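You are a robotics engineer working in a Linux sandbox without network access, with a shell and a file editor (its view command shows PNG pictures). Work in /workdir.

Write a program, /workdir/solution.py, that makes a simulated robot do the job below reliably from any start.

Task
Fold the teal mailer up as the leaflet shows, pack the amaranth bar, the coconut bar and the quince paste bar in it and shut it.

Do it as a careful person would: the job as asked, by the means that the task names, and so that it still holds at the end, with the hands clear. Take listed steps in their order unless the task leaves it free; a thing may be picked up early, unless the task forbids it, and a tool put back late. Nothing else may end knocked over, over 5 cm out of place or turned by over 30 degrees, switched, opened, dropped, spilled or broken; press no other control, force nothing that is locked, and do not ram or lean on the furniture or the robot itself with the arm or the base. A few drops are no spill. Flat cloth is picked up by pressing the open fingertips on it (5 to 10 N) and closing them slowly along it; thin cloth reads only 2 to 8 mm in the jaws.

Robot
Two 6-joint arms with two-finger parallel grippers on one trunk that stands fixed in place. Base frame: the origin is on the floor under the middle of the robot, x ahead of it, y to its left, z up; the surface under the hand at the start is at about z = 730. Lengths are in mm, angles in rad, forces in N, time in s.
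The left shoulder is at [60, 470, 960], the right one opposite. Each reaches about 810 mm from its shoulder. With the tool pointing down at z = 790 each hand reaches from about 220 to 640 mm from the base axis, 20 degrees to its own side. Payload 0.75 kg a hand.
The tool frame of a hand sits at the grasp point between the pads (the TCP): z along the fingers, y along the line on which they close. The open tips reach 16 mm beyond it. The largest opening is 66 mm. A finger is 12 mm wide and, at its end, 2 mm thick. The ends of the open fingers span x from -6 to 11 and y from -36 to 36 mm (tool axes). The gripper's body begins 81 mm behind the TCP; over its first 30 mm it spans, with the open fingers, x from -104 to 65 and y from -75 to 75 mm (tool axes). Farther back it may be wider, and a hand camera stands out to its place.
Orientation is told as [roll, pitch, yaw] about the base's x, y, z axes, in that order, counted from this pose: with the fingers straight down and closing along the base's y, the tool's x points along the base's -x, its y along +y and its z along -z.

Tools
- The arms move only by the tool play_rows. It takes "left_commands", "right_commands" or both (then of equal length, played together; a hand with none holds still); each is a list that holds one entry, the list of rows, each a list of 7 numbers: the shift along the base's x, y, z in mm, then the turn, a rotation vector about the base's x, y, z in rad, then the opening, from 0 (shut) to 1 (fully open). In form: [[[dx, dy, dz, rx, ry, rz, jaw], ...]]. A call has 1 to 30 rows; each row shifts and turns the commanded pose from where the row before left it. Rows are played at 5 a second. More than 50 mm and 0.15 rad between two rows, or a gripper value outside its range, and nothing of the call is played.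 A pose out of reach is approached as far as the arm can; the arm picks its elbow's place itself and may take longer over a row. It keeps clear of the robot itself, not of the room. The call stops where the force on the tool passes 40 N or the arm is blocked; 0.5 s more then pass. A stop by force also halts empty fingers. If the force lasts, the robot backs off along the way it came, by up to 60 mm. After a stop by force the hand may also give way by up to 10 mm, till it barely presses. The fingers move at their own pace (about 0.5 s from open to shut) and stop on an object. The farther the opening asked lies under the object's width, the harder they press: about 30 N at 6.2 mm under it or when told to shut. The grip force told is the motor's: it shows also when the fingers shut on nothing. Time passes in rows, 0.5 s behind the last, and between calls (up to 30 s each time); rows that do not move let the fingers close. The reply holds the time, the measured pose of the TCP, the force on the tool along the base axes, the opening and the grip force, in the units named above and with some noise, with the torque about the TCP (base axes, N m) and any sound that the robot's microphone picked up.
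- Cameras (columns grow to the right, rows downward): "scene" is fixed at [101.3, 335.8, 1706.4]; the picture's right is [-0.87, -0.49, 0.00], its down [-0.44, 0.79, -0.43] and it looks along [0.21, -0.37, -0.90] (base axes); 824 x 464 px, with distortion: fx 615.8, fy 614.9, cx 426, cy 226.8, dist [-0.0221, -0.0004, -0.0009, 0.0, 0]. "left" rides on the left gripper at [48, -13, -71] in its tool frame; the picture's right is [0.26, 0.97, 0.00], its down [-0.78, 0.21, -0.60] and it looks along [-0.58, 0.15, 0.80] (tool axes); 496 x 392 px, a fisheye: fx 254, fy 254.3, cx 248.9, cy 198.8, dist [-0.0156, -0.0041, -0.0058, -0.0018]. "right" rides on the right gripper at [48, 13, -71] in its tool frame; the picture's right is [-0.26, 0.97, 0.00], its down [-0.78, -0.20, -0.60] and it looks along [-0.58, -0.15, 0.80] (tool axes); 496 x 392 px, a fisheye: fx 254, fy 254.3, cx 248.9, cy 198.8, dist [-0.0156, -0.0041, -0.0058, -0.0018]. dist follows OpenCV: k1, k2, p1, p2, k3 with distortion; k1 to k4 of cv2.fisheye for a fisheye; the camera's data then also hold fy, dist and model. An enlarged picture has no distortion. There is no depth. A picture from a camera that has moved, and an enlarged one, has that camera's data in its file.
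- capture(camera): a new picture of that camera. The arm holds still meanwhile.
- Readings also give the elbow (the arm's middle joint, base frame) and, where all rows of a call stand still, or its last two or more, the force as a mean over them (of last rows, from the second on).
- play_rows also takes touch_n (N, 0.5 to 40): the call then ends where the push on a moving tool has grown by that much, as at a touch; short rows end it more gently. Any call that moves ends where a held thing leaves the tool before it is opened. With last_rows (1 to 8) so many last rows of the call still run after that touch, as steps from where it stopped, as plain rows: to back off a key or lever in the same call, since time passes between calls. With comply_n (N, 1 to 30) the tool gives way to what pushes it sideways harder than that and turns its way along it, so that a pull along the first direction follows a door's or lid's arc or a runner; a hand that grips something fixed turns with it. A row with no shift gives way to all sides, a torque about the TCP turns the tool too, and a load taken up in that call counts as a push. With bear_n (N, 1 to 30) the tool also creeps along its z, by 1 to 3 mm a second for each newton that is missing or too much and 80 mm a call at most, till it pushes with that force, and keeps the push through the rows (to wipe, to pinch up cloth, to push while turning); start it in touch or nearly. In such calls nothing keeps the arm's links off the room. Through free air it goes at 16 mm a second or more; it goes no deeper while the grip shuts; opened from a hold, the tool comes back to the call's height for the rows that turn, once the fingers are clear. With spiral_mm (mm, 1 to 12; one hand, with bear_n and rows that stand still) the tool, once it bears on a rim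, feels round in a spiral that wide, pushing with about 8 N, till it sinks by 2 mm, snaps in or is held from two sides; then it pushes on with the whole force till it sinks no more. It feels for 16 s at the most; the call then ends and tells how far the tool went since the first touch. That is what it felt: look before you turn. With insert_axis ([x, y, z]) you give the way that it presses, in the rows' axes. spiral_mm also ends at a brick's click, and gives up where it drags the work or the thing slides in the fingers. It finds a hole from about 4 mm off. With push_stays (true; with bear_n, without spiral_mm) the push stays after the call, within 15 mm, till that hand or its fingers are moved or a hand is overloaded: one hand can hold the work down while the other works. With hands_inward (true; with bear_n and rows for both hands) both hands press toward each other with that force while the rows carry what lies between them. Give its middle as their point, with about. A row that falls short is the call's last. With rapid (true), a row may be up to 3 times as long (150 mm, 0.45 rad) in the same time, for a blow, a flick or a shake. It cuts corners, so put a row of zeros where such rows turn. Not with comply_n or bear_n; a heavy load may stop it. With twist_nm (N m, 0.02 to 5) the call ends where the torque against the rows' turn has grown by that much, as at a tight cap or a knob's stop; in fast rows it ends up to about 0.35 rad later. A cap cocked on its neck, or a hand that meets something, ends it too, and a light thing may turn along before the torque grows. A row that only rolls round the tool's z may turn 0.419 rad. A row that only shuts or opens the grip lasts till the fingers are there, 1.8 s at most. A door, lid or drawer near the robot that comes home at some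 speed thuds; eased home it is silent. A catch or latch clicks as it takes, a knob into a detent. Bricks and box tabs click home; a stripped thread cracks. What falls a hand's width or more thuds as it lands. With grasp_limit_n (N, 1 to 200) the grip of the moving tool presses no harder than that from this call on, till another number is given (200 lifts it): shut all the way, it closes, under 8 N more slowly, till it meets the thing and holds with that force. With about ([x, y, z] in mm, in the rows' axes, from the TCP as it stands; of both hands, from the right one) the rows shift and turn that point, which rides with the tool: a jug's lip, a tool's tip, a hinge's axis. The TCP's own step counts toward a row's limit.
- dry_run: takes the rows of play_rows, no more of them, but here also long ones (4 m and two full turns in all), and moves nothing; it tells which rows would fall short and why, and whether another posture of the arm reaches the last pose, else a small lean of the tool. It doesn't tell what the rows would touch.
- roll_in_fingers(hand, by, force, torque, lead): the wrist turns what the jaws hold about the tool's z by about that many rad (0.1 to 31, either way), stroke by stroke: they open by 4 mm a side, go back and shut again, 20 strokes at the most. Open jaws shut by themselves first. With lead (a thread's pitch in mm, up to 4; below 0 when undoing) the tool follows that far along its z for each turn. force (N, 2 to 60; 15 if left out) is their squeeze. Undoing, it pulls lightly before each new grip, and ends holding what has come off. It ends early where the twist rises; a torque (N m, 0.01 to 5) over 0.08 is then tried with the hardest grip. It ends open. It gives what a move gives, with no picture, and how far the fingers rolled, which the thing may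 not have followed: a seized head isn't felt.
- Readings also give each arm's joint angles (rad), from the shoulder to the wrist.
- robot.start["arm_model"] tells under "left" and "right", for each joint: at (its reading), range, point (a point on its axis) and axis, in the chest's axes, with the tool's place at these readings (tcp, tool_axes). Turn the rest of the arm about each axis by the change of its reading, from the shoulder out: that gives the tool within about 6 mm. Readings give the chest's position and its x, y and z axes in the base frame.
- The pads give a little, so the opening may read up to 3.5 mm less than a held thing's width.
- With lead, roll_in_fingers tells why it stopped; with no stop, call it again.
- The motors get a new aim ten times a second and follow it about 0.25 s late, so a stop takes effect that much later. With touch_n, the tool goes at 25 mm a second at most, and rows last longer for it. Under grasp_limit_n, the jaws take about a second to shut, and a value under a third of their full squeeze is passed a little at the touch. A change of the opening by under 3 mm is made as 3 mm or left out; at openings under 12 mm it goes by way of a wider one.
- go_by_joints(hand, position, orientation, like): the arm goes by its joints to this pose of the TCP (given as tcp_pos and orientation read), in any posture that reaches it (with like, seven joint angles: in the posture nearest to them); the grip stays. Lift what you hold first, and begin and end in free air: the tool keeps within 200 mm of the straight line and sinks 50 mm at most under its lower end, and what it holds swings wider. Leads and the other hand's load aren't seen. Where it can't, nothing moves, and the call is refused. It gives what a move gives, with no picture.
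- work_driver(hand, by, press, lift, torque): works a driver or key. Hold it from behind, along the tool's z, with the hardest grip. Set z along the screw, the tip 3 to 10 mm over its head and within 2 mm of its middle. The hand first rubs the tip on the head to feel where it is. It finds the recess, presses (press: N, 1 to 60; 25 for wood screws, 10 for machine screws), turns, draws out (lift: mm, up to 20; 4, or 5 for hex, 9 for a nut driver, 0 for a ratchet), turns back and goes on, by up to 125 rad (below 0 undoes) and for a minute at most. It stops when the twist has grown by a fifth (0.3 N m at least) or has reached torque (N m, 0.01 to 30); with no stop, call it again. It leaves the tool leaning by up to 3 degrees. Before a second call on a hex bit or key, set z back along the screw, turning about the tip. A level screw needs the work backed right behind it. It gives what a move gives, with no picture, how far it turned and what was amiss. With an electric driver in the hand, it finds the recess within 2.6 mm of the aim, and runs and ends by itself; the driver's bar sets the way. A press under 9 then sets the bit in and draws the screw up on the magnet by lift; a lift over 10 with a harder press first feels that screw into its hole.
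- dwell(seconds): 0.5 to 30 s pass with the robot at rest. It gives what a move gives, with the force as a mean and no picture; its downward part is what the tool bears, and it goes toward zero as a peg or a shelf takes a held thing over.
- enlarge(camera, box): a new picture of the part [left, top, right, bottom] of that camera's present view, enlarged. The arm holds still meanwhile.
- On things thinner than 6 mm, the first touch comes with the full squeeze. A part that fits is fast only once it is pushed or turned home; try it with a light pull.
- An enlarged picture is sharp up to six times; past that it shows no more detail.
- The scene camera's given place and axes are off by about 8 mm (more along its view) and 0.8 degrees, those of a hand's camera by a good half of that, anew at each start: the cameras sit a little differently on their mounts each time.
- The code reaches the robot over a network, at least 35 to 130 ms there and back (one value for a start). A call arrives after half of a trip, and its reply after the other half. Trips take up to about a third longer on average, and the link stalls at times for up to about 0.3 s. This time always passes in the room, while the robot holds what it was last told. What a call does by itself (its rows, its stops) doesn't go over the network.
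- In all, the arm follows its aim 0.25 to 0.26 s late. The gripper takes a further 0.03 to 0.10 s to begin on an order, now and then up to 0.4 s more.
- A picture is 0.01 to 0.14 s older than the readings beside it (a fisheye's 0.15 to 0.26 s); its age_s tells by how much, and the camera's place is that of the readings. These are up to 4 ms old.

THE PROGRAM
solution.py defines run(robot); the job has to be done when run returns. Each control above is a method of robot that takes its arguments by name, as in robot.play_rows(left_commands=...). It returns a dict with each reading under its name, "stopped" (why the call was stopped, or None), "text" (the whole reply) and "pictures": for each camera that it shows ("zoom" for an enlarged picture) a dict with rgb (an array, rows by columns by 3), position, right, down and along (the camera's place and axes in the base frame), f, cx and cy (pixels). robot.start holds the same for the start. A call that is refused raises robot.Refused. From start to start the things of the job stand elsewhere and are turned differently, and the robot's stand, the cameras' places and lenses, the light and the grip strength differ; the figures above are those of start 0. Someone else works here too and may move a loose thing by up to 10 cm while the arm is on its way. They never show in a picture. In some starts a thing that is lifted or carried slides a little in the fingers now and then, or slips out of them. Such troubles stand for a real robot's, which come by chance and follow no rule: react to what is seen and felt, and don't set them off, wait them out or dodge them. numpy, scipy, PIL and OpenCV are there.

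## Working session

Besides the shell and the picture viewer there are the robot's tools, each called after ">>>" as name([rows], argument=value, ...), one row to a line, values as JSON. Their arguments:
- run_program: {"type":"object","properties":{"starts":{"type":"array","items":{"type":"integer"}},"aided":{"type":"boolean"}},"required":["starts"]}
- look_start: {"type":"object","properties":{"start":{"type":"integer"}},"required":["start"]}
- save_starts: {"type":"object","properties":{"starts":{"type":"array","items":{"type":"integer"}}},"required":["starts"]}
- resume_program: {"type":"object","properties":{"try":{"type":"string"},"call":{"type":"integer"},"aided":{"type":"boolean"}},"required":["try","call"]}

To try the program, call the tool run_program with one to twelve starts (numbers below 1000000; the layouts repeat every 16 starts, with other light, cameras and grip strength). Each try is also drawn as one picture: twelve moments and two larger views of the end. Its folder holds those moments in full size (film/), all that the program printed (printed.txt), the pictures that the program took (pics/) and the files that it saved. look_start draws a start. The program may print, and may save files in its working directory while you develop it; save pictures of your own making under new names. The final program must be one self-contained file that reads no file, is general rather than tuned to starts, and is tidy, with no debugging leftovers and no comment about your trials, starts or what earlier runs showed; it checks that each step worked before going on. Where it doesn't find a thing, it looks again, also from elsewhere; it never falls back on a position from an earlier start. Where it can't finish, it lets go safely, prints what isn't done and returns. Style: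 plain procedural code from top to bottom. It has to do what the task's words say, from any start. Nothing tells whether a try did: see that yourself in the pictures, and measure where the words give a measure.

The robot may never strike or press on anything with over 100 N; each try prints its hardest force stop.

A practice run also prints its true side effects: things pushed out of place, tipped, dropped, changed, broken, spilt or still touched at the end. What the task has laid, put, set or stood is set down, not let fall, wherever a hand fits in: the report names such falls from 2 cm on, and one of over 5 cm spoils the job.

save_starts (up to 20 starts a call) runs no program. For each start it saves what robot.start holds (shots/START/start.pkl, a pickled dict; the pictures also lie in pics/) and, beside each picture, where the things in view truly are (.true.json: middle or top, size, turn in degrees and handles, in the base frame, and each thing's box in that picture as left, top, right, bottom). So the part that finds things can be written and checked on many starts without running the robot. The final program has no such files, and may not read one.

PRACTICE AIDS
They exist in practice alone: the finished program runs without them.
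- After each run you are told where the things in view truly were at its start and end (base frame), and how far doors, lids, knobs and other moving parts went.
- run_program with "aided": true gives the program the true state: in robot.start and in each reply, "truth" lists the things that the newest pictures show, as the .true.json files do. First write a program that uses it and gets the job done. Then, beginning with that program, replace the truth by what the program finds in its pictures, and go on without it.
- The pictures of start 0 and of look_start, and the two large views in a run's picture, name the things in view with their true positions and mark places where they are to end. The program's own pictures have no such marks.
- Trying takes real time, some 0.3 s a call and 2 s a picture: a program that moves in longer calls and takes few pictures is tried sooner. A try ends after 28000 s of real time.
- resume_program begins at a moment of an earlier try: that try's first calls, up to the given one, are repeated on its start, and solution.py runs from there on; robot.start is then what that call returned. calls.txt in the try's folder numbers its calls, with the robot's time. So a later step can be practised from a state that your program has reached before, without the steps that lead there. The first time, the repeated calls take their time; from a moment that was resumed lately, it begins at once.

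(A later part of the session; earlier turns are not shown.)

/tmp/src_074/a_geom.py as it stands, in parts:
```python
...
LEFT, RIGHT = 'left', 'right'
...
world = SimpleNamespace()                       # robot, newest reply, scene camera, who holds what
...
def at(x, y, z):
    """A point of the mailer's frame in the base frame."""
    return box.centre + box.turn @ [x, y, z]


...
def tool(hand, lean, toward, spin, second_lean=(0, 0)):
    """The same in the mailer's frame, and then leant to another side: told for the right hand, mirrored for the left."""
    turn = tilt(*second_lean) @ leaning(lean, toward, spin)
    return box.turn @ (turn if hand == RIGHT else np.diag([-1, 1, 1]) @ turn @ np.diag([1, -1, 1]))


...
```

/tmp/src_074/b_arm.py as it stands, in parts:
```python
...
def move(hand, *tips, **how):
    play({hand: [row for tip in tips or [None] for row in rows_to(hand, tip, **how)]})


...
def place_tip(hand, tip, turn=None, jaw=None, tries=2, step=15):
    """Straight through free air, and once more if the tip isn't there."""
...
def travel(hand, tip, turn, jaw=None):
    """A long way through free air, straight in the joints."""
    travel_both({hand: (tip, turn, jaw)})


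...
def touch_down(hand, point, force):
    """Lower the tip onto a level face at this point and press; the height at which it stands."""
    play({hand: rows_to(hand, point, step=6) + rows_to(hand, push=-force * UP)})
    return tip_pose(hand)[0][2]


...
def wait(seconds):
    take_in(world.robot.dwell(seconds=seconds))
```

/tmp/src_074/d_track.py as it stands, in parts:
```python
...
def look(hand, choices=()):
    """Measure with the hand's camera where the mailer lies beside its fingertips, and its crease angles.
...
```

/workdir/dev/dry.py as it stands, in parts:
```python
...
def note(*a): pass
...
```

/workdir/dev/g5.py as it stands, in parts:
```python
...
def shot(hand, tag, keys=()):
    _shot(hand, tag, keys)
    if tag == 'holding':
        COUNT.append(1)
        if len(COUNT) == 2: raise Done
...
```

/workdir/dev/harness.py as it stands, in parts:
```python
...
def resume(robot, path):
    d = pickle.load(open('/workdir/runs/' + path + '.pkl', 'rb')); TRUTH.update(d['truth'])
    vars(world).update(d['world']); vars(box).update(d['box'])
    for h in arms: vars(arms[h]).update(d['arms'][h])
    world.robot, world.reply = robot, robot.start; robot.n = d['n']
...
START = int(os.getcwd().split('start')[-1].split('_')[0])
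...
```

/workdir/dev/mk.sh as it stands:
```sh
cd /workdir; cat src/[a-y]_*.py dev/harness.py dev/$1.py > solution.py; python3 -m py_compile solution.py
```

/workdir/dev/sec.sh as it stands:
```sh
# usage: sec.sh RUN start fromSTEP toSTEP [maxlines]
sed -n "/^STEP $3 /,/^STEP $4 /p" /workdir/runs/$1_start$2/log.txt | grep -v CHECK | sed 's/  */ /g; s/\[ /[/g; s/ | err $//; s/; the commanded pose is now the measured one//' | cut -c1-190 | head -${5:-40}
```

>>> resume_program(try="074_start64", call=601, aided=true)

```text
start 64: the program ran to its end; ended at 1298 s after 48 calls; force stops 0; side effects: gift box left side is still touched; gift box left roll is still touched; picture: runs/077_start64/film.png
truly, at the start (base frame, mm): teal mailer middle [243.0, -29.0, 731.0], turned -93.0 degrees; amaranth bar middle [468.0, 235.0, 738.0], turned 36.0 degrees; teal mailer inside top [247.0, -29.0, 733.0], turned -93.0 degrees; coconut bar middle [345.0, 233.0, 738.0], turned -76.0 degrees; quince paste bar middle [437.0, 145.0, 738.0], turned -8.0 degrees; teal mailer back wall middle [324.0, -34.0, 731.0], turned to -0.0 degrees (shut 90.0, open 0.0); teal mailer left inner wall middle [253.0, 148.0, 731.0], turned to -0.0 degrees (shut 90.0, open 0.0); teal mailer left back ear middle [328.0, 69.0, 731.0], turned to 0.0 degrees (shut 90.0, open 0.0); teal mailer left wall top middle [251.0, 116.0, 731.0], turned to -0.0 degrees (shut 90.0, open 0.0); teal mailer lid middle [404.0, -38.0, 731.0], turned to -0.0 degrees (shut 90.0, open 0.0); teal mailer right back ear middle [317.0, -136.0, 731.0], turned to 0.0 degrees (shut 90.0, open 0.0); teal mailer left outer wall middle [249.0, 84.0, 731.0], turned to -0.0 degrees (shut 90.0, open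 0.0); teal mailer right outer wall middle [237.0, -142.0, 731.0], turned to -0.0 degrees (shut 90.0, open 0.0); teal mailer front wall middle [163.0, -25.0, 731.0], turned to -0.0 degrees (shut 90.0, open 0.0); teal mailer left lid wing middle [409.0, 55.0, 731.0], turned to 0.0 degrees (shut 90.0, open 0.0); teal mailer right lid wing middle [399.0, -131.0, 731.0], turned to 0.0 degrees (shut 90.0, open 0.0)
truly, at the end (base frame, mm): teal mailer middle [366.0, 66.0, 768.0], turned -68.0 degrees; teal mailer left wall top middle [348.0, 108.0, 857.0], turned to 78.5 degrees (shut 90.0, open 0.0); teal mailer left outer wall middle [342.0, 123.0, 832.0], turned to 89.6 degrees (shut 90.0, open 0.0); teal mailer left inner wall middle [345.0, 117.0, 831.0], turned to 100.6 degrees (shut 90.0, open 0.0); teal mailer back wall middle [418.0, 74.0, 795.0], turned to 91.2 degrees (shut 90.0, open 0.0); teal mailer lid middle [376.0, 43.0, 819.0], turned to 91.4 degrees (shut 90.0, open 0.0); teal mailer front wall middle [323.0, 35.0, 794.0], turned to 89.2 degrees (shut 90.0, open 0.0); teal mailer tuck flap middle [325.0, 36.0, 794.0], turned to 88.2 degrees (shut 90.0, open 0.0); teal mailer right wall top middle [403.0, -25.0, 786.0], turned to 81.6 degrees (shut 90.0, open 0.0); teal mailer right lid wing middle [397.0, -7.0, 768.0], turned to 89.8 degrees (shut 90.0, open 0.0); teal mailer right inner wall middle [397.0, -10.0, 762.0], turned to 97.7 degrees (shut 90.0, open 0.0); teal mailer right outer wall middle [399.0, -15.0, 758.0], turned to 89.6 degrees (shut 90.0, open 0.0); mailer leaflet middle [699.0, 14.0, 863.0], turned -85.0 degrees; folded t-shirt middle [333.0, -385.0, 761.0], turned -89.0 degrees; folded t-shirt middle [325.0, -393.0, 740.0],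 turned -91.0 degrees
truly, parts that move: teal mailer back wall turns from 90 (shut) to 0 (open) degrees: -0 at the start, -0 to 91.3 on the way, 91.2 at the end; teal mailer left inner wall turns from 90 (shut) to 0 (open) degrees: -0 at the start, -0 to 101.8 on the way, 100.6 at the end; teal mailer left back ear turns from 90 (shut) to 0 (open) degrees: 0 at the start, 0 to 89.4 on the way, 89.4 at the end; teal mailer left wall top turns from 90 (shut) to 0 (open) degrees: -0 at the start, -0 to 87 on the way, 78.5 at the end; teal mailer lid turns from 90 (shut) to 0 (open) degrees: -0 at the start, -47.4 to 91.4 on the way, 91.4 at the end; teal mailer right back ear turns from 90 (shut) to 0 (open) degrees: 0 at the start, 0 to 89.5 on the way, 89.5 at the end; teal mailer left outer wall turns from 90 (shut) to 0 (open) degrees: -0 at the start, -0 to 89.7 on the way, 89.6 at the end; teal mailer right outer wall turns from 90 (shut) to 0 (open) degrees: -0 at the start, -0 to 89.6 on the way, 89.6 at the end
shut the lid: the right camera does not see the mailer as it should lie
```

```bash
cd /workdir; tail -12 runs/077_start64/log.txt | cut -c1-150
```

```text
[630 t=1248]   lid, lag [1. 2. 1.] lid=69 tuck=116 (388,-27,-88,t0) tip [  9 -25  82] miss [-3 -3  0] F [-1 -2  5] w 32.0
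[632 t=1250]   lid, lag [ 0. -0.  1.] lid=74 tuck=116 (388,-27,-88,t0) tip [ 10 -27  73] miss [-2 -2  0] F [-2 -1  2] w 33.0
[634 t=1253]   lid, lag [-4. -4.  1.] lid=76 tuck=100 (388,-27,-88,t0) tip [ 14 -37  71] miss [ 1  2 -1] F [ 5 -3  2] w 58.8
[636 t=1254]   lid, lag [-2. -4. -1.] lid=83 tuck=96 (388,-27,-88,t0) tip [ 12 -40  64] miss [2 4 1] F [0 2 4] w 59.0
[638 t=1255]   lid, lag [-2. -3. -0.] lid=91 tuck=88 (388,-27,-88,t0) tip [ 12 -41  55] miss [3 6 0] F [1 1 8] w 59.0
[640 t=1257]   down  (388,-27,-88,t0) tip [ 12 -42  54] miss [3 5 0] F [-3  4 14] w 59.5
[644 t=1263]   left Ltop=77 Linner=102 Rwing=90 (368,65,-72,t24) tip [-147   -4  121] miss [ 3 -4  1] F [ 4  5 -3] w 0.0
[649 t=1298]  look r 5 0.06 [ 1  2 -1] (366,66,-68,t26)  | err lid=-53 tuck=-14 Rwing=18
[649 t=1298]  look r 60 0.31 [-22 -14  -2] (366,66,-68,t26)  | err lid=-50 tuck=-12 Rwing=18
[649 t=1298]  look r 18 0.17 [-21 -14  -3] (366,66,-68,t26)  | err lid=-59 back=7 tuck=-17 Rwing=18
[649 t=1298] AMISS shut the lid | the right camera does not see the mailer as it should lie | at ['shut_lid', 'look']
HALTED
```

```bash
cd /workdir; for d in runs/0[4-7]*_start*; do if grep -q 'STEP 22\|shut the lid' $d/log.txt 2>/dev/null; then f=$(grep -o 'press_wall(LEFT[^)]*)' $d/solution.py | head -1); g=$(grep -o "touch_down(hand, at(\*own(hand, 80, 10, 61)), [a-z0-9]*)" $d/solution.py | tail -c 8); echo "$(basename $d) $f $g $(grep -E '^END|FAILED|HALT' $d/log.txt | head -1 | grep -o '(.*)\|FAILED\|HALT' ) $(grep -E '^END' $d/log.txt | grep -o 'Ltop=[0-9]*') $(sed -n '/shut the lid/,$p' $d/log.txt | grep -c AMISS)"; fi; done 2>/dev/null | awk '{printf "%s | ", $0; if (NR%2==0) print ""}'
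```

```text
063_start20 press_wall(LEFT, 10)  force) (381,-33,-90,t0) Ltop=92 0 | 068_start140 press_wall(LEFT, 10)  force) FAILED  5 | 
068_start64 press_wall(LEFT, 10)  force) (384,-28,-89,t0) Ltop=95 0 | 068_start65 press_wall(LEFT, 10)  force) (381,-31,-89,t0) Ltop=91 0 | 
068_start69 press_wall(LEFT, 10)  force) (372,-32,-89,t0) Ltop=95 0 | 068_start71 press_wall(LEFT, 10)  force) (370,-38,-91,t0) Ltop=95 0 | 
068_start72 press_wall(LEFT, 10)  force) HALT  4 | 068_start78 press_wall(LEFT, 10)  force) (370,-22,-89,t0) Ltop=95 0 | 
068_start89 press_wall(LEFT, 10)  force) (371,-28,-87,t0) Ltop=83 1 | 069_start72 press_wall(LEFT, 10)  force) (377,-36,-89,t0) Ltop=85 0 | 
070_start140 press_wall(LEFT, 10)  force) (381,-31,-89,t0) Ltop=82 0 | 071_start156 press_wall(LEFT, 10)  force) (378,-28,-89,t0) Ltop=84 0 | 
071_start82 press_wall(LEFT, 10)  force) (376,-35,-89,t0) Ltop=92 0 | 071_start83 press_wall(LEFT, 10)  force) (379,-33,-89,t0) Ltop=90 0 | 
071_start84 press_wall(LEFT, 10)  force) (376,-38,-90,t0) Ltop=81 0 | 071_start86 press_wall(LEFT, 10)  force) (382,-34,-90,t0) Ltop=84 0 | 
071_start91 press_wall(LEFT, 10)  force) (376,-39,-90,t0) Ltop=95 2 | 071_start93 press_wall(LEFT, 10)  force) (371,-28,-89,t0) Ltop=82 0 | 
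071_start94 press_wall(LEFT, 10)  force) (371,-32,-88,t0) Ltop=94 0 | 071_start95 press_wall(LEFT, 10)  force) (375,-34,-88,t0) Ltop=85 0 | 
072_start103 press_wall(LEFT, 15)  force) (375,-39,-90,t0) Ltop=95 0 | 072_start105 press_wall(LEFT, 15)  force) (376,-34,-90,t0) Ltop=82 0 | 
072_start106 press_wall(LEFT, 15)  force) (372,-34,-89,t0) Ltop=95 0 | 072_start110 press_wall(LEFT, 15)  force) (370,-26,-89,t0) Ltop=95 0 | 
072_start86 press_wall(LEFT, 15)  force) (377,-36,-89,t0) Ltop=85 0 | 072_start90 press_wall(LEFT, 15)  force) (367,-29,-88,t0) Ltop=95 0 | 
072_start91 press_wall(LEFT, 15)  force) (382,-32,-90,t0) Ltop=83 0 | 072_start96 press_wall(LEFT, 15)  force) (381,-24,-89,t0) Ltop=95 0 | 
072_start97 press_wall(LEFT, 15)  force) (374,-42,-90,t0) Ltop=95 1 | 072_start99 press_wall(LEFT, 15)  force) (375,-33,-88,t0) Ltop=94 0 | 
073_start100 press_wall(LEFT, 15)  force) (342,301,-90,t77) Ltop=79 0 | 073_start16 press_wall(LEFT, 15)  force) (385,-29,-89,t0) Ltop=87 0 | 
073_start23 press_wall(LEFT, 15)  force) (346,294,-93,t76) Ltop=78 0 | 073_start24 press_wall(LEFT, 15)  force) (377,-33,-90,t0) Ltop=93 0 | 
073_start27 press_wall(LEFT, 15)  force) (384,-30,-89,t0) Ltop=82 0 | 073_start29 press_wall(LEFT, 15)  force) (374,-29,-88,t0) Ltop=86 0 | 
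073_start32 press_wall(LEFT, 15)  force) (340,306,-93,t76) Ltop=80 0 | 073_start34 press_wall(LEFT, 15)  force) (374,-32,-89,t0) Ltop=95 0 | 
073_start64 press_wall(LEFT, 15)  force) (344,307,-91,t75) Ltop=80 0 | 073_start8 press_wall(LEFT, 15)  force) (375,-33,-89,t0) Ltop=91 0 | 
073_start97 press_wall(LEFT, 15)  force) (383,-37,-88,t0) Ltop=92 0 | 074_start100 press_wall(LEFT, 68, 14)  force) FAILED  5 | 
074_start23 press_wall(LEFT, 68, 14)  force) (373,-44,-91,t0) Ltop=84 0 | 074_start35 press_wall(LEFT, 68, 14)  force) HALT  5 | 
074_start36 press_wall(LEFT, 68, 14)  force) HALT  5 | 074_start37 press_wall(LEFT, 68, 14)  force) FAILED  5 | 
074_start39 press_wall(LEFT, 68, 14)  force) FAILED  5 | 074_start41 press_wall(LEFT, 68, 14)  force) HALT  5 | 
074_start45 press_wall(LEFT, 68, 14)  force) HALT  2 | 074_start46 press_wall(LEFT, 68, 14)  force) FAILED  5 | 
074_start64 press_wall(LEFT, 68, 14)  force) FAILED  5 | 074_start8 press_wall(LEFT, 68, 14)  force) HALT  5 | 
077_start64 press_wall(LEFT, 68, 14)  force) HALT  1 | 
```

```bash
cd /workdir; sh dev/sec.sh 071 91 22 23 30 | cut -c1-150;  sh dev/sec.sh 072 97 22 23 30 | cut -c1-150; sh dev/sec.sh 073 64 22 23 30 | cut -c1-150; sh dev/sec.sh 073 23 22 23 8 | cut -c1-150
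```

```text
STEP 22 shut the lid
[594 t=1182] look l 152 0.93 [1 -1 1] (382,-29,-89,t0)
[599 t=1189] look r 92 0.94 [2 3 0] (382,-29,-89,t0)
[602 t=1198] tipped Linner=86 Ltop=94 Lwing=84 lid=29 (351,-21,-110,t0) tip [50 -10 89] miss [2 8 5] F [1 6 3] w 0.0
[605 t=1201] look r 13 0.09 [2 3 -2] (351,-21,-111,t0) back=91 lid=6 | err Linner=12 Ltop=-12 lid=12 tuck=-7
[605 t=1201] look r 42 0.18 [8 36 16] (351,-21,-111,t0) | err Linner=12 Ltop=-12 back=-6 lid=9
[605 t=1201] look r 51 0.28 [1 30 0] (351,-21,-111,t0) | err Linner=12 Ltop=-12 front=24 tuck=-6
[605 t=1201] AMISS shut the lid | the right camera does not see the mailer as it should lie | at ['shut_lid', 'tip_lid', 'measure']
[616 t=1242] look r 55 0.82 [3 10 -1] (351,-20,-111,t0) | err Linner=12 Ltop=-12 back=-5 lid=15 tuck=-37
[628 t=1259] look l 114 0.73 [-3 7 1] (371,-38,-91,t0) | err Linner=12 Ltop=-12 lid=8 tuck=-36
[628 t=1259] look l 117 0.75 [-3 7 0] (371,-38,-91,t0) | err Linner=12 Ltop=-12 lid=8 tuck=-36
[628 t=1259] look l 184 0.96 [-3 8 1] (371,-38,-91,t0) | err Linner=12 Ltop=-12
[632 t=1269] look r 128 0.84 [3 2 0] (370,-38,-90,t0) | err Linner=12 Ltop=-12
[635 t=1276] tipped Lwing=88 lid=51 (345,-31,-107,t0) tip [47 -15 86] miss [-1 6 4] F [0 3 4] w 0.0
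[638 t=1280] look r 7 0.05 [3 -2 0] (345,-31,-107,t0) lid=11 | err Linner=14 Ltop=-14 back=-6 lid=15
[638 t=1280] look r 57 0.37 [-14 41 -11] (345,-31,-107,t0) | err Linner=14 Ltop=-14 lid=11
[638 t=1280] look r 53 0.31 [-2 30 -5] (345,-31,-107,t0) | err Linner=14 Ltop=-14 back=23 front=24 Rwing=-14 lid=-21 tuck=5
[638 t=1280] AMISS shut the lid | the right camera does not see the mailer as it should lie | at ['shut_lid', 'tip_lid', 'measure']
[649 t=1320] look r 50 0.79 [4 0 -1] (345,-31,-107,t0) | err Linner=14 Ltop=-14 back=-8 lid=18 tuck=-47
[661 t=1337] look l 93 0.68 [-4 3 0] (377,-39,-90,t0) lid=9 | err Linner=14 Ltop=-14 back=-8 lid=15 tuck=-46
[661 t=1337] look l 94 0.69 [-4 2 -2] (377,-39,-90,t0) | err Linner=14 Ltop=-14 back=-9 lid=16 tuck=-46
[661 t=1337] look l 154 0.91 [-4 3 2] (377,-39,-90,t0) | err Linner=14 Ltop=-14
[666 t=1348] look r 115 0.79 [2 1 1] (377,-39,-90,t0) | err Linner=13 Ltop=-14
[669 t=1355] tipped lid=71 (377,-39,-90,t0) tip [47 -17 86] miss [-1 3 3] F [0 3 3] w 0.0
[672 t=1358] look r 187 0.94 [0 1 0] (377,-39,-90,t0) lid=32 | err Linner=13 Ltop=-14
[675 t=1364] look r 110 0.92 [-2 0 1] (377,-39,-90,t0) | err Linner=13 Ltop=-14
[678 t=1369] lid, lag [2. 1. -1.] lid=40 tuck=88 (377,-39,-90,t0) tip [8 -11 118] miss [-2 -1 1] F [-3 4 0] w 43.9
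[680 t=1371] lid, lag [2. 1. -1.] lid=46 tuck=102 (377,-39,-90,t0) tip [8 -14 111] miss [-3 -1 2] F [-4 2 0] w 38.4
[682 t=1373] lid, lag [1. 2. -2.] lid=50 tuck=113 (377,-39,-90,t0) tip [9 -16 105] miss [-4 -3 3] F [-3 2 1] w 33.3
[684 t=1376] lid, lag [1. 1. -2.] lid=58 tuck=113 (377,-39,-90,t0) tip [9 -21 95] miss [-4 -3 4] F [-5 1 1] w 33.2
STEP 22 shut the lid
[621 t=1199] look l 153 0.97 [0 2 0] (379,-36,-90,t0)
[625 t=1205] look r 87 0.88 [5 2 -3] (379,-36,-90,t1) Ltop=95 Linner=84 | err Ltop=-14 Linner=14
[628 t=1214] tipped lid=45 Lwing=88 (354,-30,-105,t0) tip [40 -11 89] miss [0 5 4] F [0 5 4] w 0.0
[631 t=1218] look r 32 0.16 [0 7 -1] (354,-30,-105,t0) back=91 lid=8 | err lid=5 tuck=-7 Ltop=-14 Linner=14 Lwing=-14
[631 t=1218] look r 31 0.26 [-16 30 -13] (354,-30,-105,t0) | err lid=16 Ltop=-14 Linner=14 Lwing=-14
[631 t=1218] look r 45 0.21 [-6 11 -1] (354,-30,-105,t0) | err Ltop=-14 Linner=14 Lwing=-14
[631 t=1218] AMISS shut the lid | the right camera does not see the mailer as it should lie | at ['shut_lid', 'tip_lid', 'measure']
[642 t=1260] look r 52 0.79 [-1 -1 0] (354,-28,-105,t0) | err lid=12 Ltop=-14 Linner=14 Lwing=-13
[654 t=1277] look l 152 0.83 [0 2 0] (374,-43,-90,t0) | err Ltop=-14 Linner=14 Lwing=-9
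[659 t=1287] look r 110 0.87 [3 2 1] (374,-42,-90,t0) | err Ltop=-14 Linner=14 Lwing=-9
[662 t=1294] tipped lid=72 (374,-42,-90,t0) tip [40 -18 85] miss [0 1 2] F [0 2 3] w 0.0
[665 t=1298] look r 193 0.97 [-1 0 1] (374,-42,-90,t0) lid=33 | err Ltop=-14 Linner=14 Lwing=-10
[668 t=1303] look r 112 0.93 [-2 0 1] (374,-42,-90,t0) | err Ltop=-14 Linner=14 Lwing=-10
[671 t=1309] lid, lag [1. 1. -0.] lid=41 tuck=86 (374,-42,-90,t0) tip [9 -11 118] miss [-1 -1 0] F [-5 6 0] w 44.6
[673 t=1311] lid, lag [1. 2. -2.] lid=46 tuck=98 (374,-42,-90,t0) tip [9 -15 112] miss [-2 -2 2] F [-5 4 1] w 38.9
[675 t=1313] lid, lag [2. 1. -1.] lid=50 tuck=114 (374,-42,-90,t0) tip [8 -15 105] miss [-3 -2 3] F [-6 1 0] w 33.7
[677 t=1315] lid, lag [1. 0. -2.] lid=57 tuck=114 (374,-42,-90,t0) tip [9 -20 95] miss [-4 -2 4] F [-5 0 1] w 33.7
[679 t=1318] lid, lag [0. -0. 2.] lid=67 Rwing=96 tuck=119 (374,-42,-90,t0) tip [10 -24 81] miss [-4 -2 1] F [-3 0 3] w 32.7
[681 t=1320] lid, lag [-2. -0. 2.] lid=74 tuck=115 (374,-42,-90,t0) tip [12 -27 71] miss [-1 -1 0] F [-2 0 3] w 33.7
[683 t=1323] lid, lag [-1. -5. -1.] lid=74 tuck=102 (374,-42,-90,t0) tip [11 -36 73] miss [-1 4 2] F [3 -1 3] w 59.1
[685 t=1325] lid, lag [-0. -1. -0.] lid=84 tuck=96 (374,-42,-90,t0) tip [10 -42 63] miss [-1 3 2] F [0 2 4] w 59.1
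[687 t=1326] lid, lag [-0. -1. -0.] lid=91 tuck=88 (374,-42,-90,t0) tip [10 -43 55] miss [-1 3 2] F [-1 2 4] w 59.1
[689 t=1327] down (374,-42,-90,t0) tip [11 -44 54] miss [-1 3 1] F [-4 6 12] w 58.4
[694 t=1362] look r 242 0.98 [0 -2 1] (374,-42,-90,t0) | err Ltop=-14 Linner=14 Lwing=-10
END [697 t=1371] (374,-42,-90,t0) front=89 Router=90 RFear=89 back=91 Rtop=81 RBear=90 Rinner=98 Louter=90 LFear=89 LBear=89 lid=91 Rwing=96 tuck=88 L
STEP 22 shut the lid
[587 t=1141] look l 126 0.94 [0 1 0] (384,-31,-90,t0) | err Linner=5 Ltop=-6
[592 t=1148] look r 109 0.98 [1 3 1] (384,-31,-90,t0) Linner=85 Ltop=94 | err Linner=13 Ltop=-13
[595 t=1157] tipped lid=71 (383,-30,-90,t0) tip [39 -13 85] miss [-1 4 0] F [-1 2 3] w 0.0
[598 t=1160] look r 190 0.97 [0 0 1] (383,-30,-90,t0) back=91 lid=31 | err Linner=14 Ltop=-14
[601 t=1166] look r 112 0.94 [0 0 0] (383,-30,-90,t0) | err Linner=14 Ltop=-14
[604 t=1171] lid, lag [0. -0. -1.] lid=40 tuck=87 (383,-30,-90,t0) tip [10 -9 120] miss [0 0 1] F [-5 4 0] w 44.8
[606 t=1174] lid, lag [1. 2. 0.] lid=46 tuck=100 (383,-30,-90,t0) tip [9 -13 111] miss [-1 -1 0] F [-3 2 1] w 39.2
[608 t=1176] lid, lag [2. 2. -1.] lid=50 tuck=117 (384,-30,-90,t0) tip [8 -14 105] miss [-3 -2 2] F [-4 2 2] w 31.8
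[610 t=1178] lid, lag [2. -1. -3.] lid=56 tuck=118 (384,-30,-90,t0) tip [8 -18 97] miss [-4 -1 4] F [-6 2 0] w 32.5
[612 t=1180] lid, lag [2. 1. 1.] lid=67 tuck=116 (384,-30,-90,t0) tip [8 -24 83] miss [-5 -2 2] F [-3 -2 4] w 32.8
[614 t=1182] lid, lag [-0. 1. 3.] lid=75 tuck=115 (384,-30,-90,t0) tip [10 -27 72] miss [-3 -3 0] F [-2 -2 4] w 32.5
[616 t=1184] lid, lag [-2. -8. -1.] lid=74 tuck=102 (384,-30,-90,t0) tip [12 -33 73] miss [-1 5 2] F [4 -2 2] w 59.0
[618 t=1186] lid, lag [-4. -2. 1.] lid=85 tuck=95 (384,-30,-90,t0) tip [14 -41 62] miss [1 4 0] F [0 2 4] w 59.0
[620 t=1187] lid, lag [0. -0. -0.] lid=91 tuck=89 (384,-30,-90,t0) tip [10 -43 56] miss [-1 3 1] F [6 -2 3] w 58.8
[622 t=1189] down (384,-30,-90,t0) tip [9 -44 54] miss [-1 2 -1] F [-2 3 14] w 59.8
[627 t=1224] look r 249 0.99 [0 -2 -1] (383,-30,-90,t0) | err Linner=14 Ltop=-14 Rwing=-8
END [630 t=1232] (344,307,-91,t75) back=91 Linner=99 LBear=90 Ltop=80 lid=91 RBear=89 Louter=90 Router=90 front=89 Lwing=94 Rwing=89 Rinner=96 Rtop=84
STEP 22 shut the lid
[568 t=1096] look l 164 0.97 [2 2 1] (378,-41,-91,t0)
[573 t=1103] look r 109 0.96 [1 1 -1] (378,-41,-91,t1) Ltop=95 Linner=84 | err Ltop=-14 Linner=14
[576 t=1112] tipped lid=71 (377,-40,-91,t0) tip [39 -15 85] miss [-1 2 0] F [0 2 4] w 0.0
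[579 t=1116] look r 188 0.94 [1 1 0] (377,-40,-91,t0) back=91 lid=31 | err Ltop=-14 Linner=14
[582 t=1121] look r 117 0.89 [-1 0 0] (377,-40,-91,t1) | err Ltop=-14 Linner=14
[585 t=1126] lid, lag [1. 1. -0.] lid=39 tuck=85 (377,-39,-91,t0) tip [9 -9 119] miss [-1 -1 0] F [-4 5 0] w 45.1
[587 t=1128] lid, lag [1. 0. -2.] lid=42 tuck=100 (377,-39,-91,t0) tip [9 -11 114] miss [-2 -1 2] F [-4 4 1] w 39.7
```

```bash
cd /workdir; cat > dev/g4.py <<'E'
def trial(lean, force, x=80, z=61, y=10):
    turn = tool(LEFT, lean, 0, -90)
    travel(LEFT, at(-125, 10, 110), turn, 0)
    look(LEFT)
    place_tip(LEFT, at(-x - 1, y, z + 7))
    touch_down(LEFT, at(-x, y, z), force); wait(10)
    shot(LEFT, f'HOLD {lean} {force} x{x}', ['left top'])
    m0 = np.array(TRUTH['teal mailer']['centre'])
    move(LEFT, push=np.zeros(3))
    move(LEFT, at(-x - 8, y, z + 14), step=6)
    time.sleep(.2); world.robot.capture(camera=LEFT)
    m = TRUTH['teal mailer']
    if m['tilt'] > 1 or m['centre'][2] > 732.5: note('STUCK'); raise Halt
def body(robot):
    resume(robot, f'074_start{START}/s22')
    travel(LEFT, at(-175, -20, 130), tool(LEFT, 40, 0, -90), 0)
    for force in (4, 6, 8, 10, 12, 14, 16):
        for lean, x in ((40, 80), (40, 77.5), (54, 80), (68, 80)):
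            trial(lean, force, x)
E
sh dev/mk.sh g4
```

```text
(no output)
```

>>> resume_program(try="074_start64", call=601, aided=true)

```text
start 64: the program ran to its end; ended at 1430 s after 118 calls; force stops 0; side effects: gift box left roll is still touched; picture: runs/078_start64/film.png
truly, at the start (base frame, mm): teal mailer middle [243.0, -29.0, 731.0], turned -93.0 degrees; amaranth bar middle [468.0, 235.0, 738.0], turned 36.0 degrees; teal mailer inside top [247.0, -29.0, 733.0], turned -93.0 degrees; coconut bar middle [345.0, 233.0, 738.0], turned -76.0 degrees; quince paste bar middle [437.0, 145.0, 738.0], turned -8.0 degrees; teal mailer back wall middle [324.0, -34.0, 731.0], turned to -0.0 degrees (shut 90.0, open 0.0); teal mailer left inner wall middle [253.0, 148.0, 731.0], turned to -0.0 degrees (shut 90.0, open 0.0); teal mailer left back ear middle [328.0, 69.0, 731.0], turned to 0.0 degrees (shut 90.0, open 0.0); teal mailer left wall top middle [251.0, 116.0, 731.0], turned to -0.0 degrees (shut 90.0, open 0.0); teal mailer lid middle [404.0, -38.0, 731.0], turned to -0.0 degrees (shut 90.0, open 0.0); teal mailer right back ear middle [317.0, -136.0, 731.0], turned to 0.0 degrees (shut 90.0, open 0.0); teal mailer left outer wall middle [249.0, 84.0, 731.0], turned to -0.0 degrees (shut 90.0, open 0.0); teal mailer right outer wall middle [237.0, -142.0, 731.0], turned to -0.0 degrees (shut 90.0, open 0.0); teal mailer front wall middle [163.0, -25.0, 731.0], turned to -0.0 degrees (shut 90.0, open 0.0); teal mailer left lid wing middle [409.0, 55.0, 731.0], turned to 0.0 degrees (shut 90.0, open 0.0); teal mailer right lid wing middle [399.0, -131.0, 731.0], turned to 0.0 degrees (shut 90.0, open 0.0)
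truly, at the end (base frame, mm): teal mailer middle [381.0, -10.0, 738.0], turned -87.0 degrees; amaranth bar middle [378.0, -19.0, 779.0], turned -87.0 degrees; teal mailer inside top [385.0, -10.0, 739.0], turned -87.0 degrees; coconut bar middle [373.0, -13.0, 747.0], turned -88.0 degrees; quince paste bar middle [376.0, -18.0, 763.0], turned -88.0 degrees; teal mailer left wall top middle [378.0, 66.0, 803.0], turned to 88.5 degrees (shut 90.0, open 0.0); teal mailer left outer wall middle [377.0, 71.0, 773.0], turned to 89.5 degrees (shut 90.0, open 0.0); teal mailer left inner wall middle [378.0, 64.0, 774.0], turned to 90.8 degrees (shut 90.0, open 0.0); teal mailer left back ear middle [407.0, 69.0, 772.0], turned to 89.4 degrees (shut 90.0, open 0.0); teal mailer left front ear middle [348.0, 67.0, 772.0], turned to 89.4 degrees (shut 90.0, open 0.0); teal mailer left lid wing middle [453.0, 56.0, 851.0], turned to 93.7 degrees (shut 90.0, open 0.0); teal mailer back wall middle [433.0, -10.0, 767.0], turned to 89.4 degrees (shut 90.0, open 0.0); teal mailer front wall middle [329.0, -14.0, 767.0], turned to 89.5 degrees (shut 90.0, open 0.0); teal mailer lid middle [470.0, -13.0, 830.0], turned to -47.3 degrees (shut 90.0, open 0.0); teal mailer tuck flap middle [496.0, -16.0, 887.0], turned to 73.0 degrees (shut 90.0, open 0.0); teal mailer right inner wall middle [385.0, -88.0, 763.0], turned to 98.7 degrees (shut 90.0, open 0.0)
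truly, parts that move: teal mailer back wall turns from 90 (shut) to 0 (open) degrees: -0 at the start, -0 to 89.4 on the way, 89.4 at the end; teal mailer left inner wall turns from 90 (shut) to 0 (open) degrees: -0 at the start, -0 to 98.3 on the way, 90.8 at the end; teal mailer left back ear turns from 90 (shut) to 0 (open) degrees: 0 at the start, 0 to 89.9 on the way, 89.4 at the end; teal mailer left wall top turns from 90 (shut) to 0 (open) degrees: -0 at the start, -0 to 94.8 on the way, 88.5 at the end; teal mailer lid turns from 90 (shut) to 0 (open) degrees: -0 at the start, -47.4 to -0 on the way, -47.3 at the end; teal mailer right back ear turns from 90 (shut) to 0 (open) degrees: 0 at the start, 0 to 0 on the way, 0 at the end; teal mailer left outer wall turns from 90 (shut) to 0 (open) degrees: -0 at the start, -0 to 89.9 on the way, 89.5 at the end; teal mailer right outer wall turns from 90 (shut) to 0 (open) degrees: -0 at the start, -0 to -0 on the way, -0 at the end
```

```bash
cd /workdir; grep -v look runs/078_start64/log.txt | cut -c1-150
```

```text
[609 t=1222]   HOLD 40 4 x80 Ltop=81 (388,-27,-88,t0) tip [-81  11  62] miss [-1  1  1] F [ 3  3 12] w 0.0
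[619 t=1240]   HOLD 40 4 x77.5 Ltop=86 Linner=93 (388,-26,-88,t0) tip [-77  11  61] miss [0 1 0] F [ 3  2 10] w 0.0
[629 t=1259]   HOLD 54 4 x80 Ltop=86 (387,-26,-88,t0) tip [-81  10  62] miss [-1  0  1] F [ 2  2 10] w 0.0
[639 t=1277]   HOLD 68 4 x80 Ltop=86 (387,-26,-88,t0) tip [-80  10  63] miss [0 0 2] F [ 2  2 11] w 0.0
[648 t=1296]   HOLD 40 6 x80 Ltop=86 (387,-25,-88,t0) tip [-80  11  61] miss [0 1 0] F [ 2  3 14] w 0.0
[658 t=1314]   HOLD 40 6 x77.5 Ltop=93 Linner=86 (387,-25,-87,t0) tip [-79  11  61] miss [-1  1  0] F [ 3  5 13] w 0.0
[668 t=1333]   HOLD 54 6 x80 Ltop=93 (386,-24,-87,t0) tip [-81  10  61] miss [-1  0  0] F [ 4  2 13] w 0.0
[678 t=1352]   HOLD 68 6 x80 Ltop=93 (386,-24,-87,t0) tip [-81  11  62] miss [-1  1  1] F [ 2  2 11] w 0.0
[688 t=1372]   HOLD 40 8 x80 Ltop=93 (386,-23,-87,t0) tip [-81  10  61] miss [-1  0  0] F [ 3  5 14] w 0.0
[697 t=1390]   HOLD 40 8 x77.5 Ltop=95 Linner=84 (385,-23,-87,t0) tip [-79   9  60] miss [-1 -1 -1] F [ 3  3 13] w 0.0
[707 t=1408]   HOLD 54 8 x80 Ltop=95 (385,-23,-87,t0) tip [-83  10  61] miss [-3  0  0] F [ 0  2 14] w 0.0
[716 t=1427]   HOLD 68 8 x80 Ltop=91 Linner=88 (385,-23,-87,t0) tip [-81  11  61] miss [-1  1  0] F [ 1  4 14] w 0.0
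STUCK
HALTED
```

```bash
cd /workdir; grep -n -A6 'def toe' src/*.py; cat > dev/g4.py <<'E'
def trial(lean, spin, jaw, force, x=80, z=61, y=10):
    turn = tool(LEFT, lean, 0, spin)
    travel(LEFT, at(-125, 10, 110), turn, jaw)
    look(LEFT)
    place_tip(LEFT, at(-x - 1, y, z + 7))
    touch_down(LEFT, at(-x, y, z), force); wait(10)
    shot(LEFT, f'HOLD {lean} {spin} {force} x{x}', ['left top'])
    move(LEFT, push=np.zeros(3))
    move(LEFT, at(-x - 8, y, z + 14), step=6)
    time.sleep(.2); world.robot.capture(camera=LEFT)
    m = TRUTH['teal mailer']
    if m['tilt'] > 1 or m['centre'][2] > 732.5: note('STUCK'); raise Halt
def body(robot):
    resume(robot, f'074_start{START}/s22')
    travel(LEFT, at(-175, -20, 130), tool(LEFT, 50, 0, 180), 0)
    for force in (10, 20):
        for x in (76, 78, 80):
            trial(50, 180, .6, force, x, 64)
    for x in (76, 78): trial(50, 180, 0, 20, x, 64)
    for force in (10, 13, 16, 19):
        for x in (82, 80, 78, 76.5):
            trial(40, -90, 0, force, x)
E
sh dev/mk.sh g4
```

```text
src/f_fold.py:5:def toe(turn, jaw):
src/f_fold.py-6-    """From between the fingers' ends to the lowest corner of the lower finger."""
src/f_fold.py-7-    corners = np.array([(x, y * (jaw * OPENING / 2 + .5), 0) for x in (-5, 5) for y in (-1, 1)]) @ turn.T
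src/f_fold.py-8-    weights = np.exp(2 * (corners[:, 2].min() - corners[:, 2]))
src/f_fold.py-9-    return weights @ corners / weights.sum()
src/f_fold.py-10-
src/f_fold.py-11-
--
src/f_fold.py:27:def toe_to_edge(hand, panel, edge, force):
src/f_fold.py-28-    """Set the lower finger on the table outside an edge and slide it in till it pushes on the edge."""
src/f_fold.py-29-    arm, out = arms[hand], box.turn @ np.cross(UP, PANELS[panel].axis)
src/f_fold.py-30-    reach, foot = toe(arm.turn, arm.jaw), np.array([*on_panel(panel, edge)[:2], table_height()])
src/f_fold.py-31-    place_tip(hand, foot + 8 * out + 8 * UP - reach)
src/f_fold.py-32-    arm.offset = arm.offset + (foot[2] - reach[2] - touch_down(hand, foot + 8 * out - reach, 2.5)) * UP
src/f_fold.py-33-    play({hand: rows_to(hand, push=-6 * UP) + rows_to(hand, foot - reach, push=-2.5 * out - 6 * UP, step=4)
```

>>> resume_program(try="074_start64", call=601, aided=true)

```text
start 64: the program ran to its end; ended at 1462 s after 130 calls; force stops 0; side effects: gift box left roll is still touched; picture: runs/079_start64/film.png
truly, at the start (base frame, mm): teal mailer middle [243.0, -29.0, 731.0], turned -93.0 degrees; amaranth bar middle [468.0, 235.0, 738.0], turned 36.0 degrees; teal mailer inside top [247.0, -29.0, 733.0], turned -93.0 degrees; coconut bar middle [345.0, 233.0, 738.0], turned -76.0 degrees; quince paste bar middle [437.0, 145.0, 738.0], turned -8.0 degrees; teal mailer back wall middle [324.0, -34.0, 731.0], turned to -0.0 degrees (shut 90.0, open 0.0); teal mailer left inner wall middle [253.0, 148.0, 731.0], turned to -0.0 degrees (shut 90.0, open 0.0); teal mailer left back ear middle [328.0, 69.0, 731.0], turned to 0.0 degrees (shut 90.0, open 0.0); teal mailer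 left wall top middle [251.0, 116.0, 731.0], turned to -0.0 degrees (shut 90.0, open 0.0); teal mailer lid middle [404.0, -38.0, 731.0], turned to -0.0 degrees (shut 90.0, open 0.0); teal mailer right back ear middle [317.0, -136.0, 731.0], turned to 0.0 degrees (shut 90.0, open 0.0); teal mailer left outer wall middle [249.0, 84.0, 731.0], turned to -0.0 degrees (shut 90.0, open 0.0); teal mailer right outer wall middle [237.0, -142.0, 731.0], turned to -0.0 degrees (shut 90.0, open 0.0); teal mailer front wall middle [163.0, -25.0, 731.0], turned to -0.0 degrees (shut 90.0, open 0.0); teal mailer left lid wing middle [409.0, 55.0, 731.0], turned to 0.0 degrees (shut 90.0, open 0.0); teal mailer right lid wing middle [399.0, -131.0, 731.0], turned to 0.0 degrees (shut 90.0, open 0.0)
truly, at the end (base frame, mm): teal mailer middle [387.0, -11.0, 739.0], turned -87.0 degrees; amaranth bar middle [383.0, -20.0, 780.0], turned -88.0 degrees; teal mailer inside top [391.0, -11.0, 741.0], turned -87.0 degrees; coconut bar middle [379.0, -14.0, 749.0], turned -88.0 degrees; quince paste bar middle [381.0, -19.0, 764.0], turned -88.0 degrees; teal mailer left wall top middle [383.0, 64.0, 805.0], turned to 94.9 degrees (shut 90.0, open 0.0); teal mailer left outer wall middle [383.0, 70.0, 777.0], turned to 89.6 degrees (shut 90.0, open 0.0); teal mailer left inner wall middle [383.0, 63.0, 776.0], turned to 84.3 degrees (shut 90.0, open 0.0); teal mailer left back ear middle [412.0, 68.0, 775.0], turned to 89.4 degrees (shut 90.0, open 0.0); teal mailer left front ear middle [354.0, 65.0, 775.0], turned to 89.4 degrees (shut 90.0, open 0.0); teal mailer left lid wing middle [458.0, 53.0, 854.0], turned to 93.7 degrees (shut 90.0, open 0.0); teal mailer back wall middle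 [439.0, -11.0, 769.0], turned to 89.4 degrees (shut 90.0, open 0.0); teal mailer front wall middle [335.0, -16.0, 768.0], turned to 89.5 degrees (shut 90.0, open 0.0); teal mailer lid middle [476.0, -15.0, 832.0], turned to -47.1 degrees (shut 90.0, open 0.0); teal mailer tuck flap middle [502.0, -19.0, 888.0], turned to 73.0 degrees (shut 90.0, open 0.0); teal mailer right wall top middle [391.0, -96.0, 791.0], turned to 80.5 degrees (shut 90.0, open 0.0)
truly, parts that move: teal mailer back wall turns from 90 (shut) to 0 (open) degrees: -0 at the start, -0 to 89.4 on the way, 89.4 at the end; teal mailer left inner wall turns from 90 (shut) to 0 (open) degrees: -0 at the start, -0 to 98.3 on the way, 84.3 at the end; teal mailer left back ear turns from 90 (shut) to 0 (open) degrees: 0 at the start, 0 to 90.4 on the way, 89.4 at the end; teal mailer left wall top turns from 90 (shut) to 0 (open) degrees: -0 at the start, -0 to 95.5 on the way, 94.9 at the end; teal mailer lid turns from 90 (shut) to 0 (open) degrees: -0 at the start, -47.4 to -0 on the way, -47.1 at the end; teal mailer right back ear turns from 90 (shut) to 0 (open) degrees: 0 at the start, 0 to 0 on the way, 0 at the end; teal mailer left outer wall turns from 90 (shut) to 0 (open) degrees: -0 at the start, -0 to 90.4 on the way, 89.6 at the end; teal mailer right outer wall turns from 90 (shut) to 0 (open) degrees: -0 at the start, -0 to -0 on the way, -0 at the end
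```

```bash
cd /workdir; grep -v look runs/079_start64/log.txt | cut -c1-150
```

```text
[609 t=1226]   HOLD 50 180 10 x76 Ltop=95 Linner=84 (388,-28,-88,t0) tip [-74   6  64] miss [ 2 -4  0] F [ 2  1 18] w 40.0
[619 t=1245]   HOLD 50 180 10 x78 Ltop=95 (388,-27,-88,t0) tip [-77  10  65] miss [1 0 1] F [ 2  1 18] w 40.0
[629 t=1264]   HOLD 50 180 10 x80 Ltop=94 (388,-28,-88,t0) tip [-85   8  60] miss [-5 -2 -4] F [-1  1 14] w 39.8
[638 t=1282]   HOLD 50 180 20 x76 Ltop=96 (388,-25,-88,t0) tip [-77   8  63] miss [-1 -2 -1] F [ 5  4 26] w 39.8
[648 t=1302]   HOLD 50 180 20 x78 Ltop=94 (389,-25,-88,t0) tip [-80   9  64] miss [-2 -1  0] F [ 0  1 30] w 40.0
[658 t=1321]   HOLD 50 180 20 x80 Ltop=94 (389,-26,-88,t0) tip [-99   1  31] miss [-19  -9 -33] F [0 1 1] w 40.0
[668 t=1341]   HOLD 50 180 20 x76 Ltop=95 (389,-29,-88,t0) tip [-77   8  64] miss [-1 -2  0] F [ 2  2 27] w 0.0
[678 t=1360]   HOLD 50 180 20 x78 Ltop=95 (389,-29,-87,t0) tip [-80  11  64] miss [-2  1  0] F [ 4  4 25] w 0.0
[688 t=1383]   HOLD 40 -90 10 x82 Ltop=95 (388,-28,-87,t0) tip [-82  10  60] miss [ 0  0 -1] F [ 3  3 15] w 0.0
[698 t=1402]   HOLD 40 -90 10 x80 Ltop=95 (387,-27,-87,t0) tip [-81  10  60] miss [-1  0 -1] F [ 4  4 16] w 0.0
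[708 t=1421]   HOLD 40 -90 10 x78 Ltop=95 (387,-27,-87,t0) tip [-79  10  60] miss [-1  0 -1] F [ 4  4 17] w 0.0
[718 t=1440]   HOLD 40 -90 10 x76.5 Ltop=95 (387,-24,-87,t0) tip [-79  11  59] miss [-2  1 -2] F [ 2  2 14] w 0.0
[728 t=1459]   HOLD 40 -90 13 x82 Ltop=95 (387,-24,-87,t0) tip [-82  10  60] miss [ 0  0 -1] F [ 3  1 19] w 0.0
STUCK
HALTED
```

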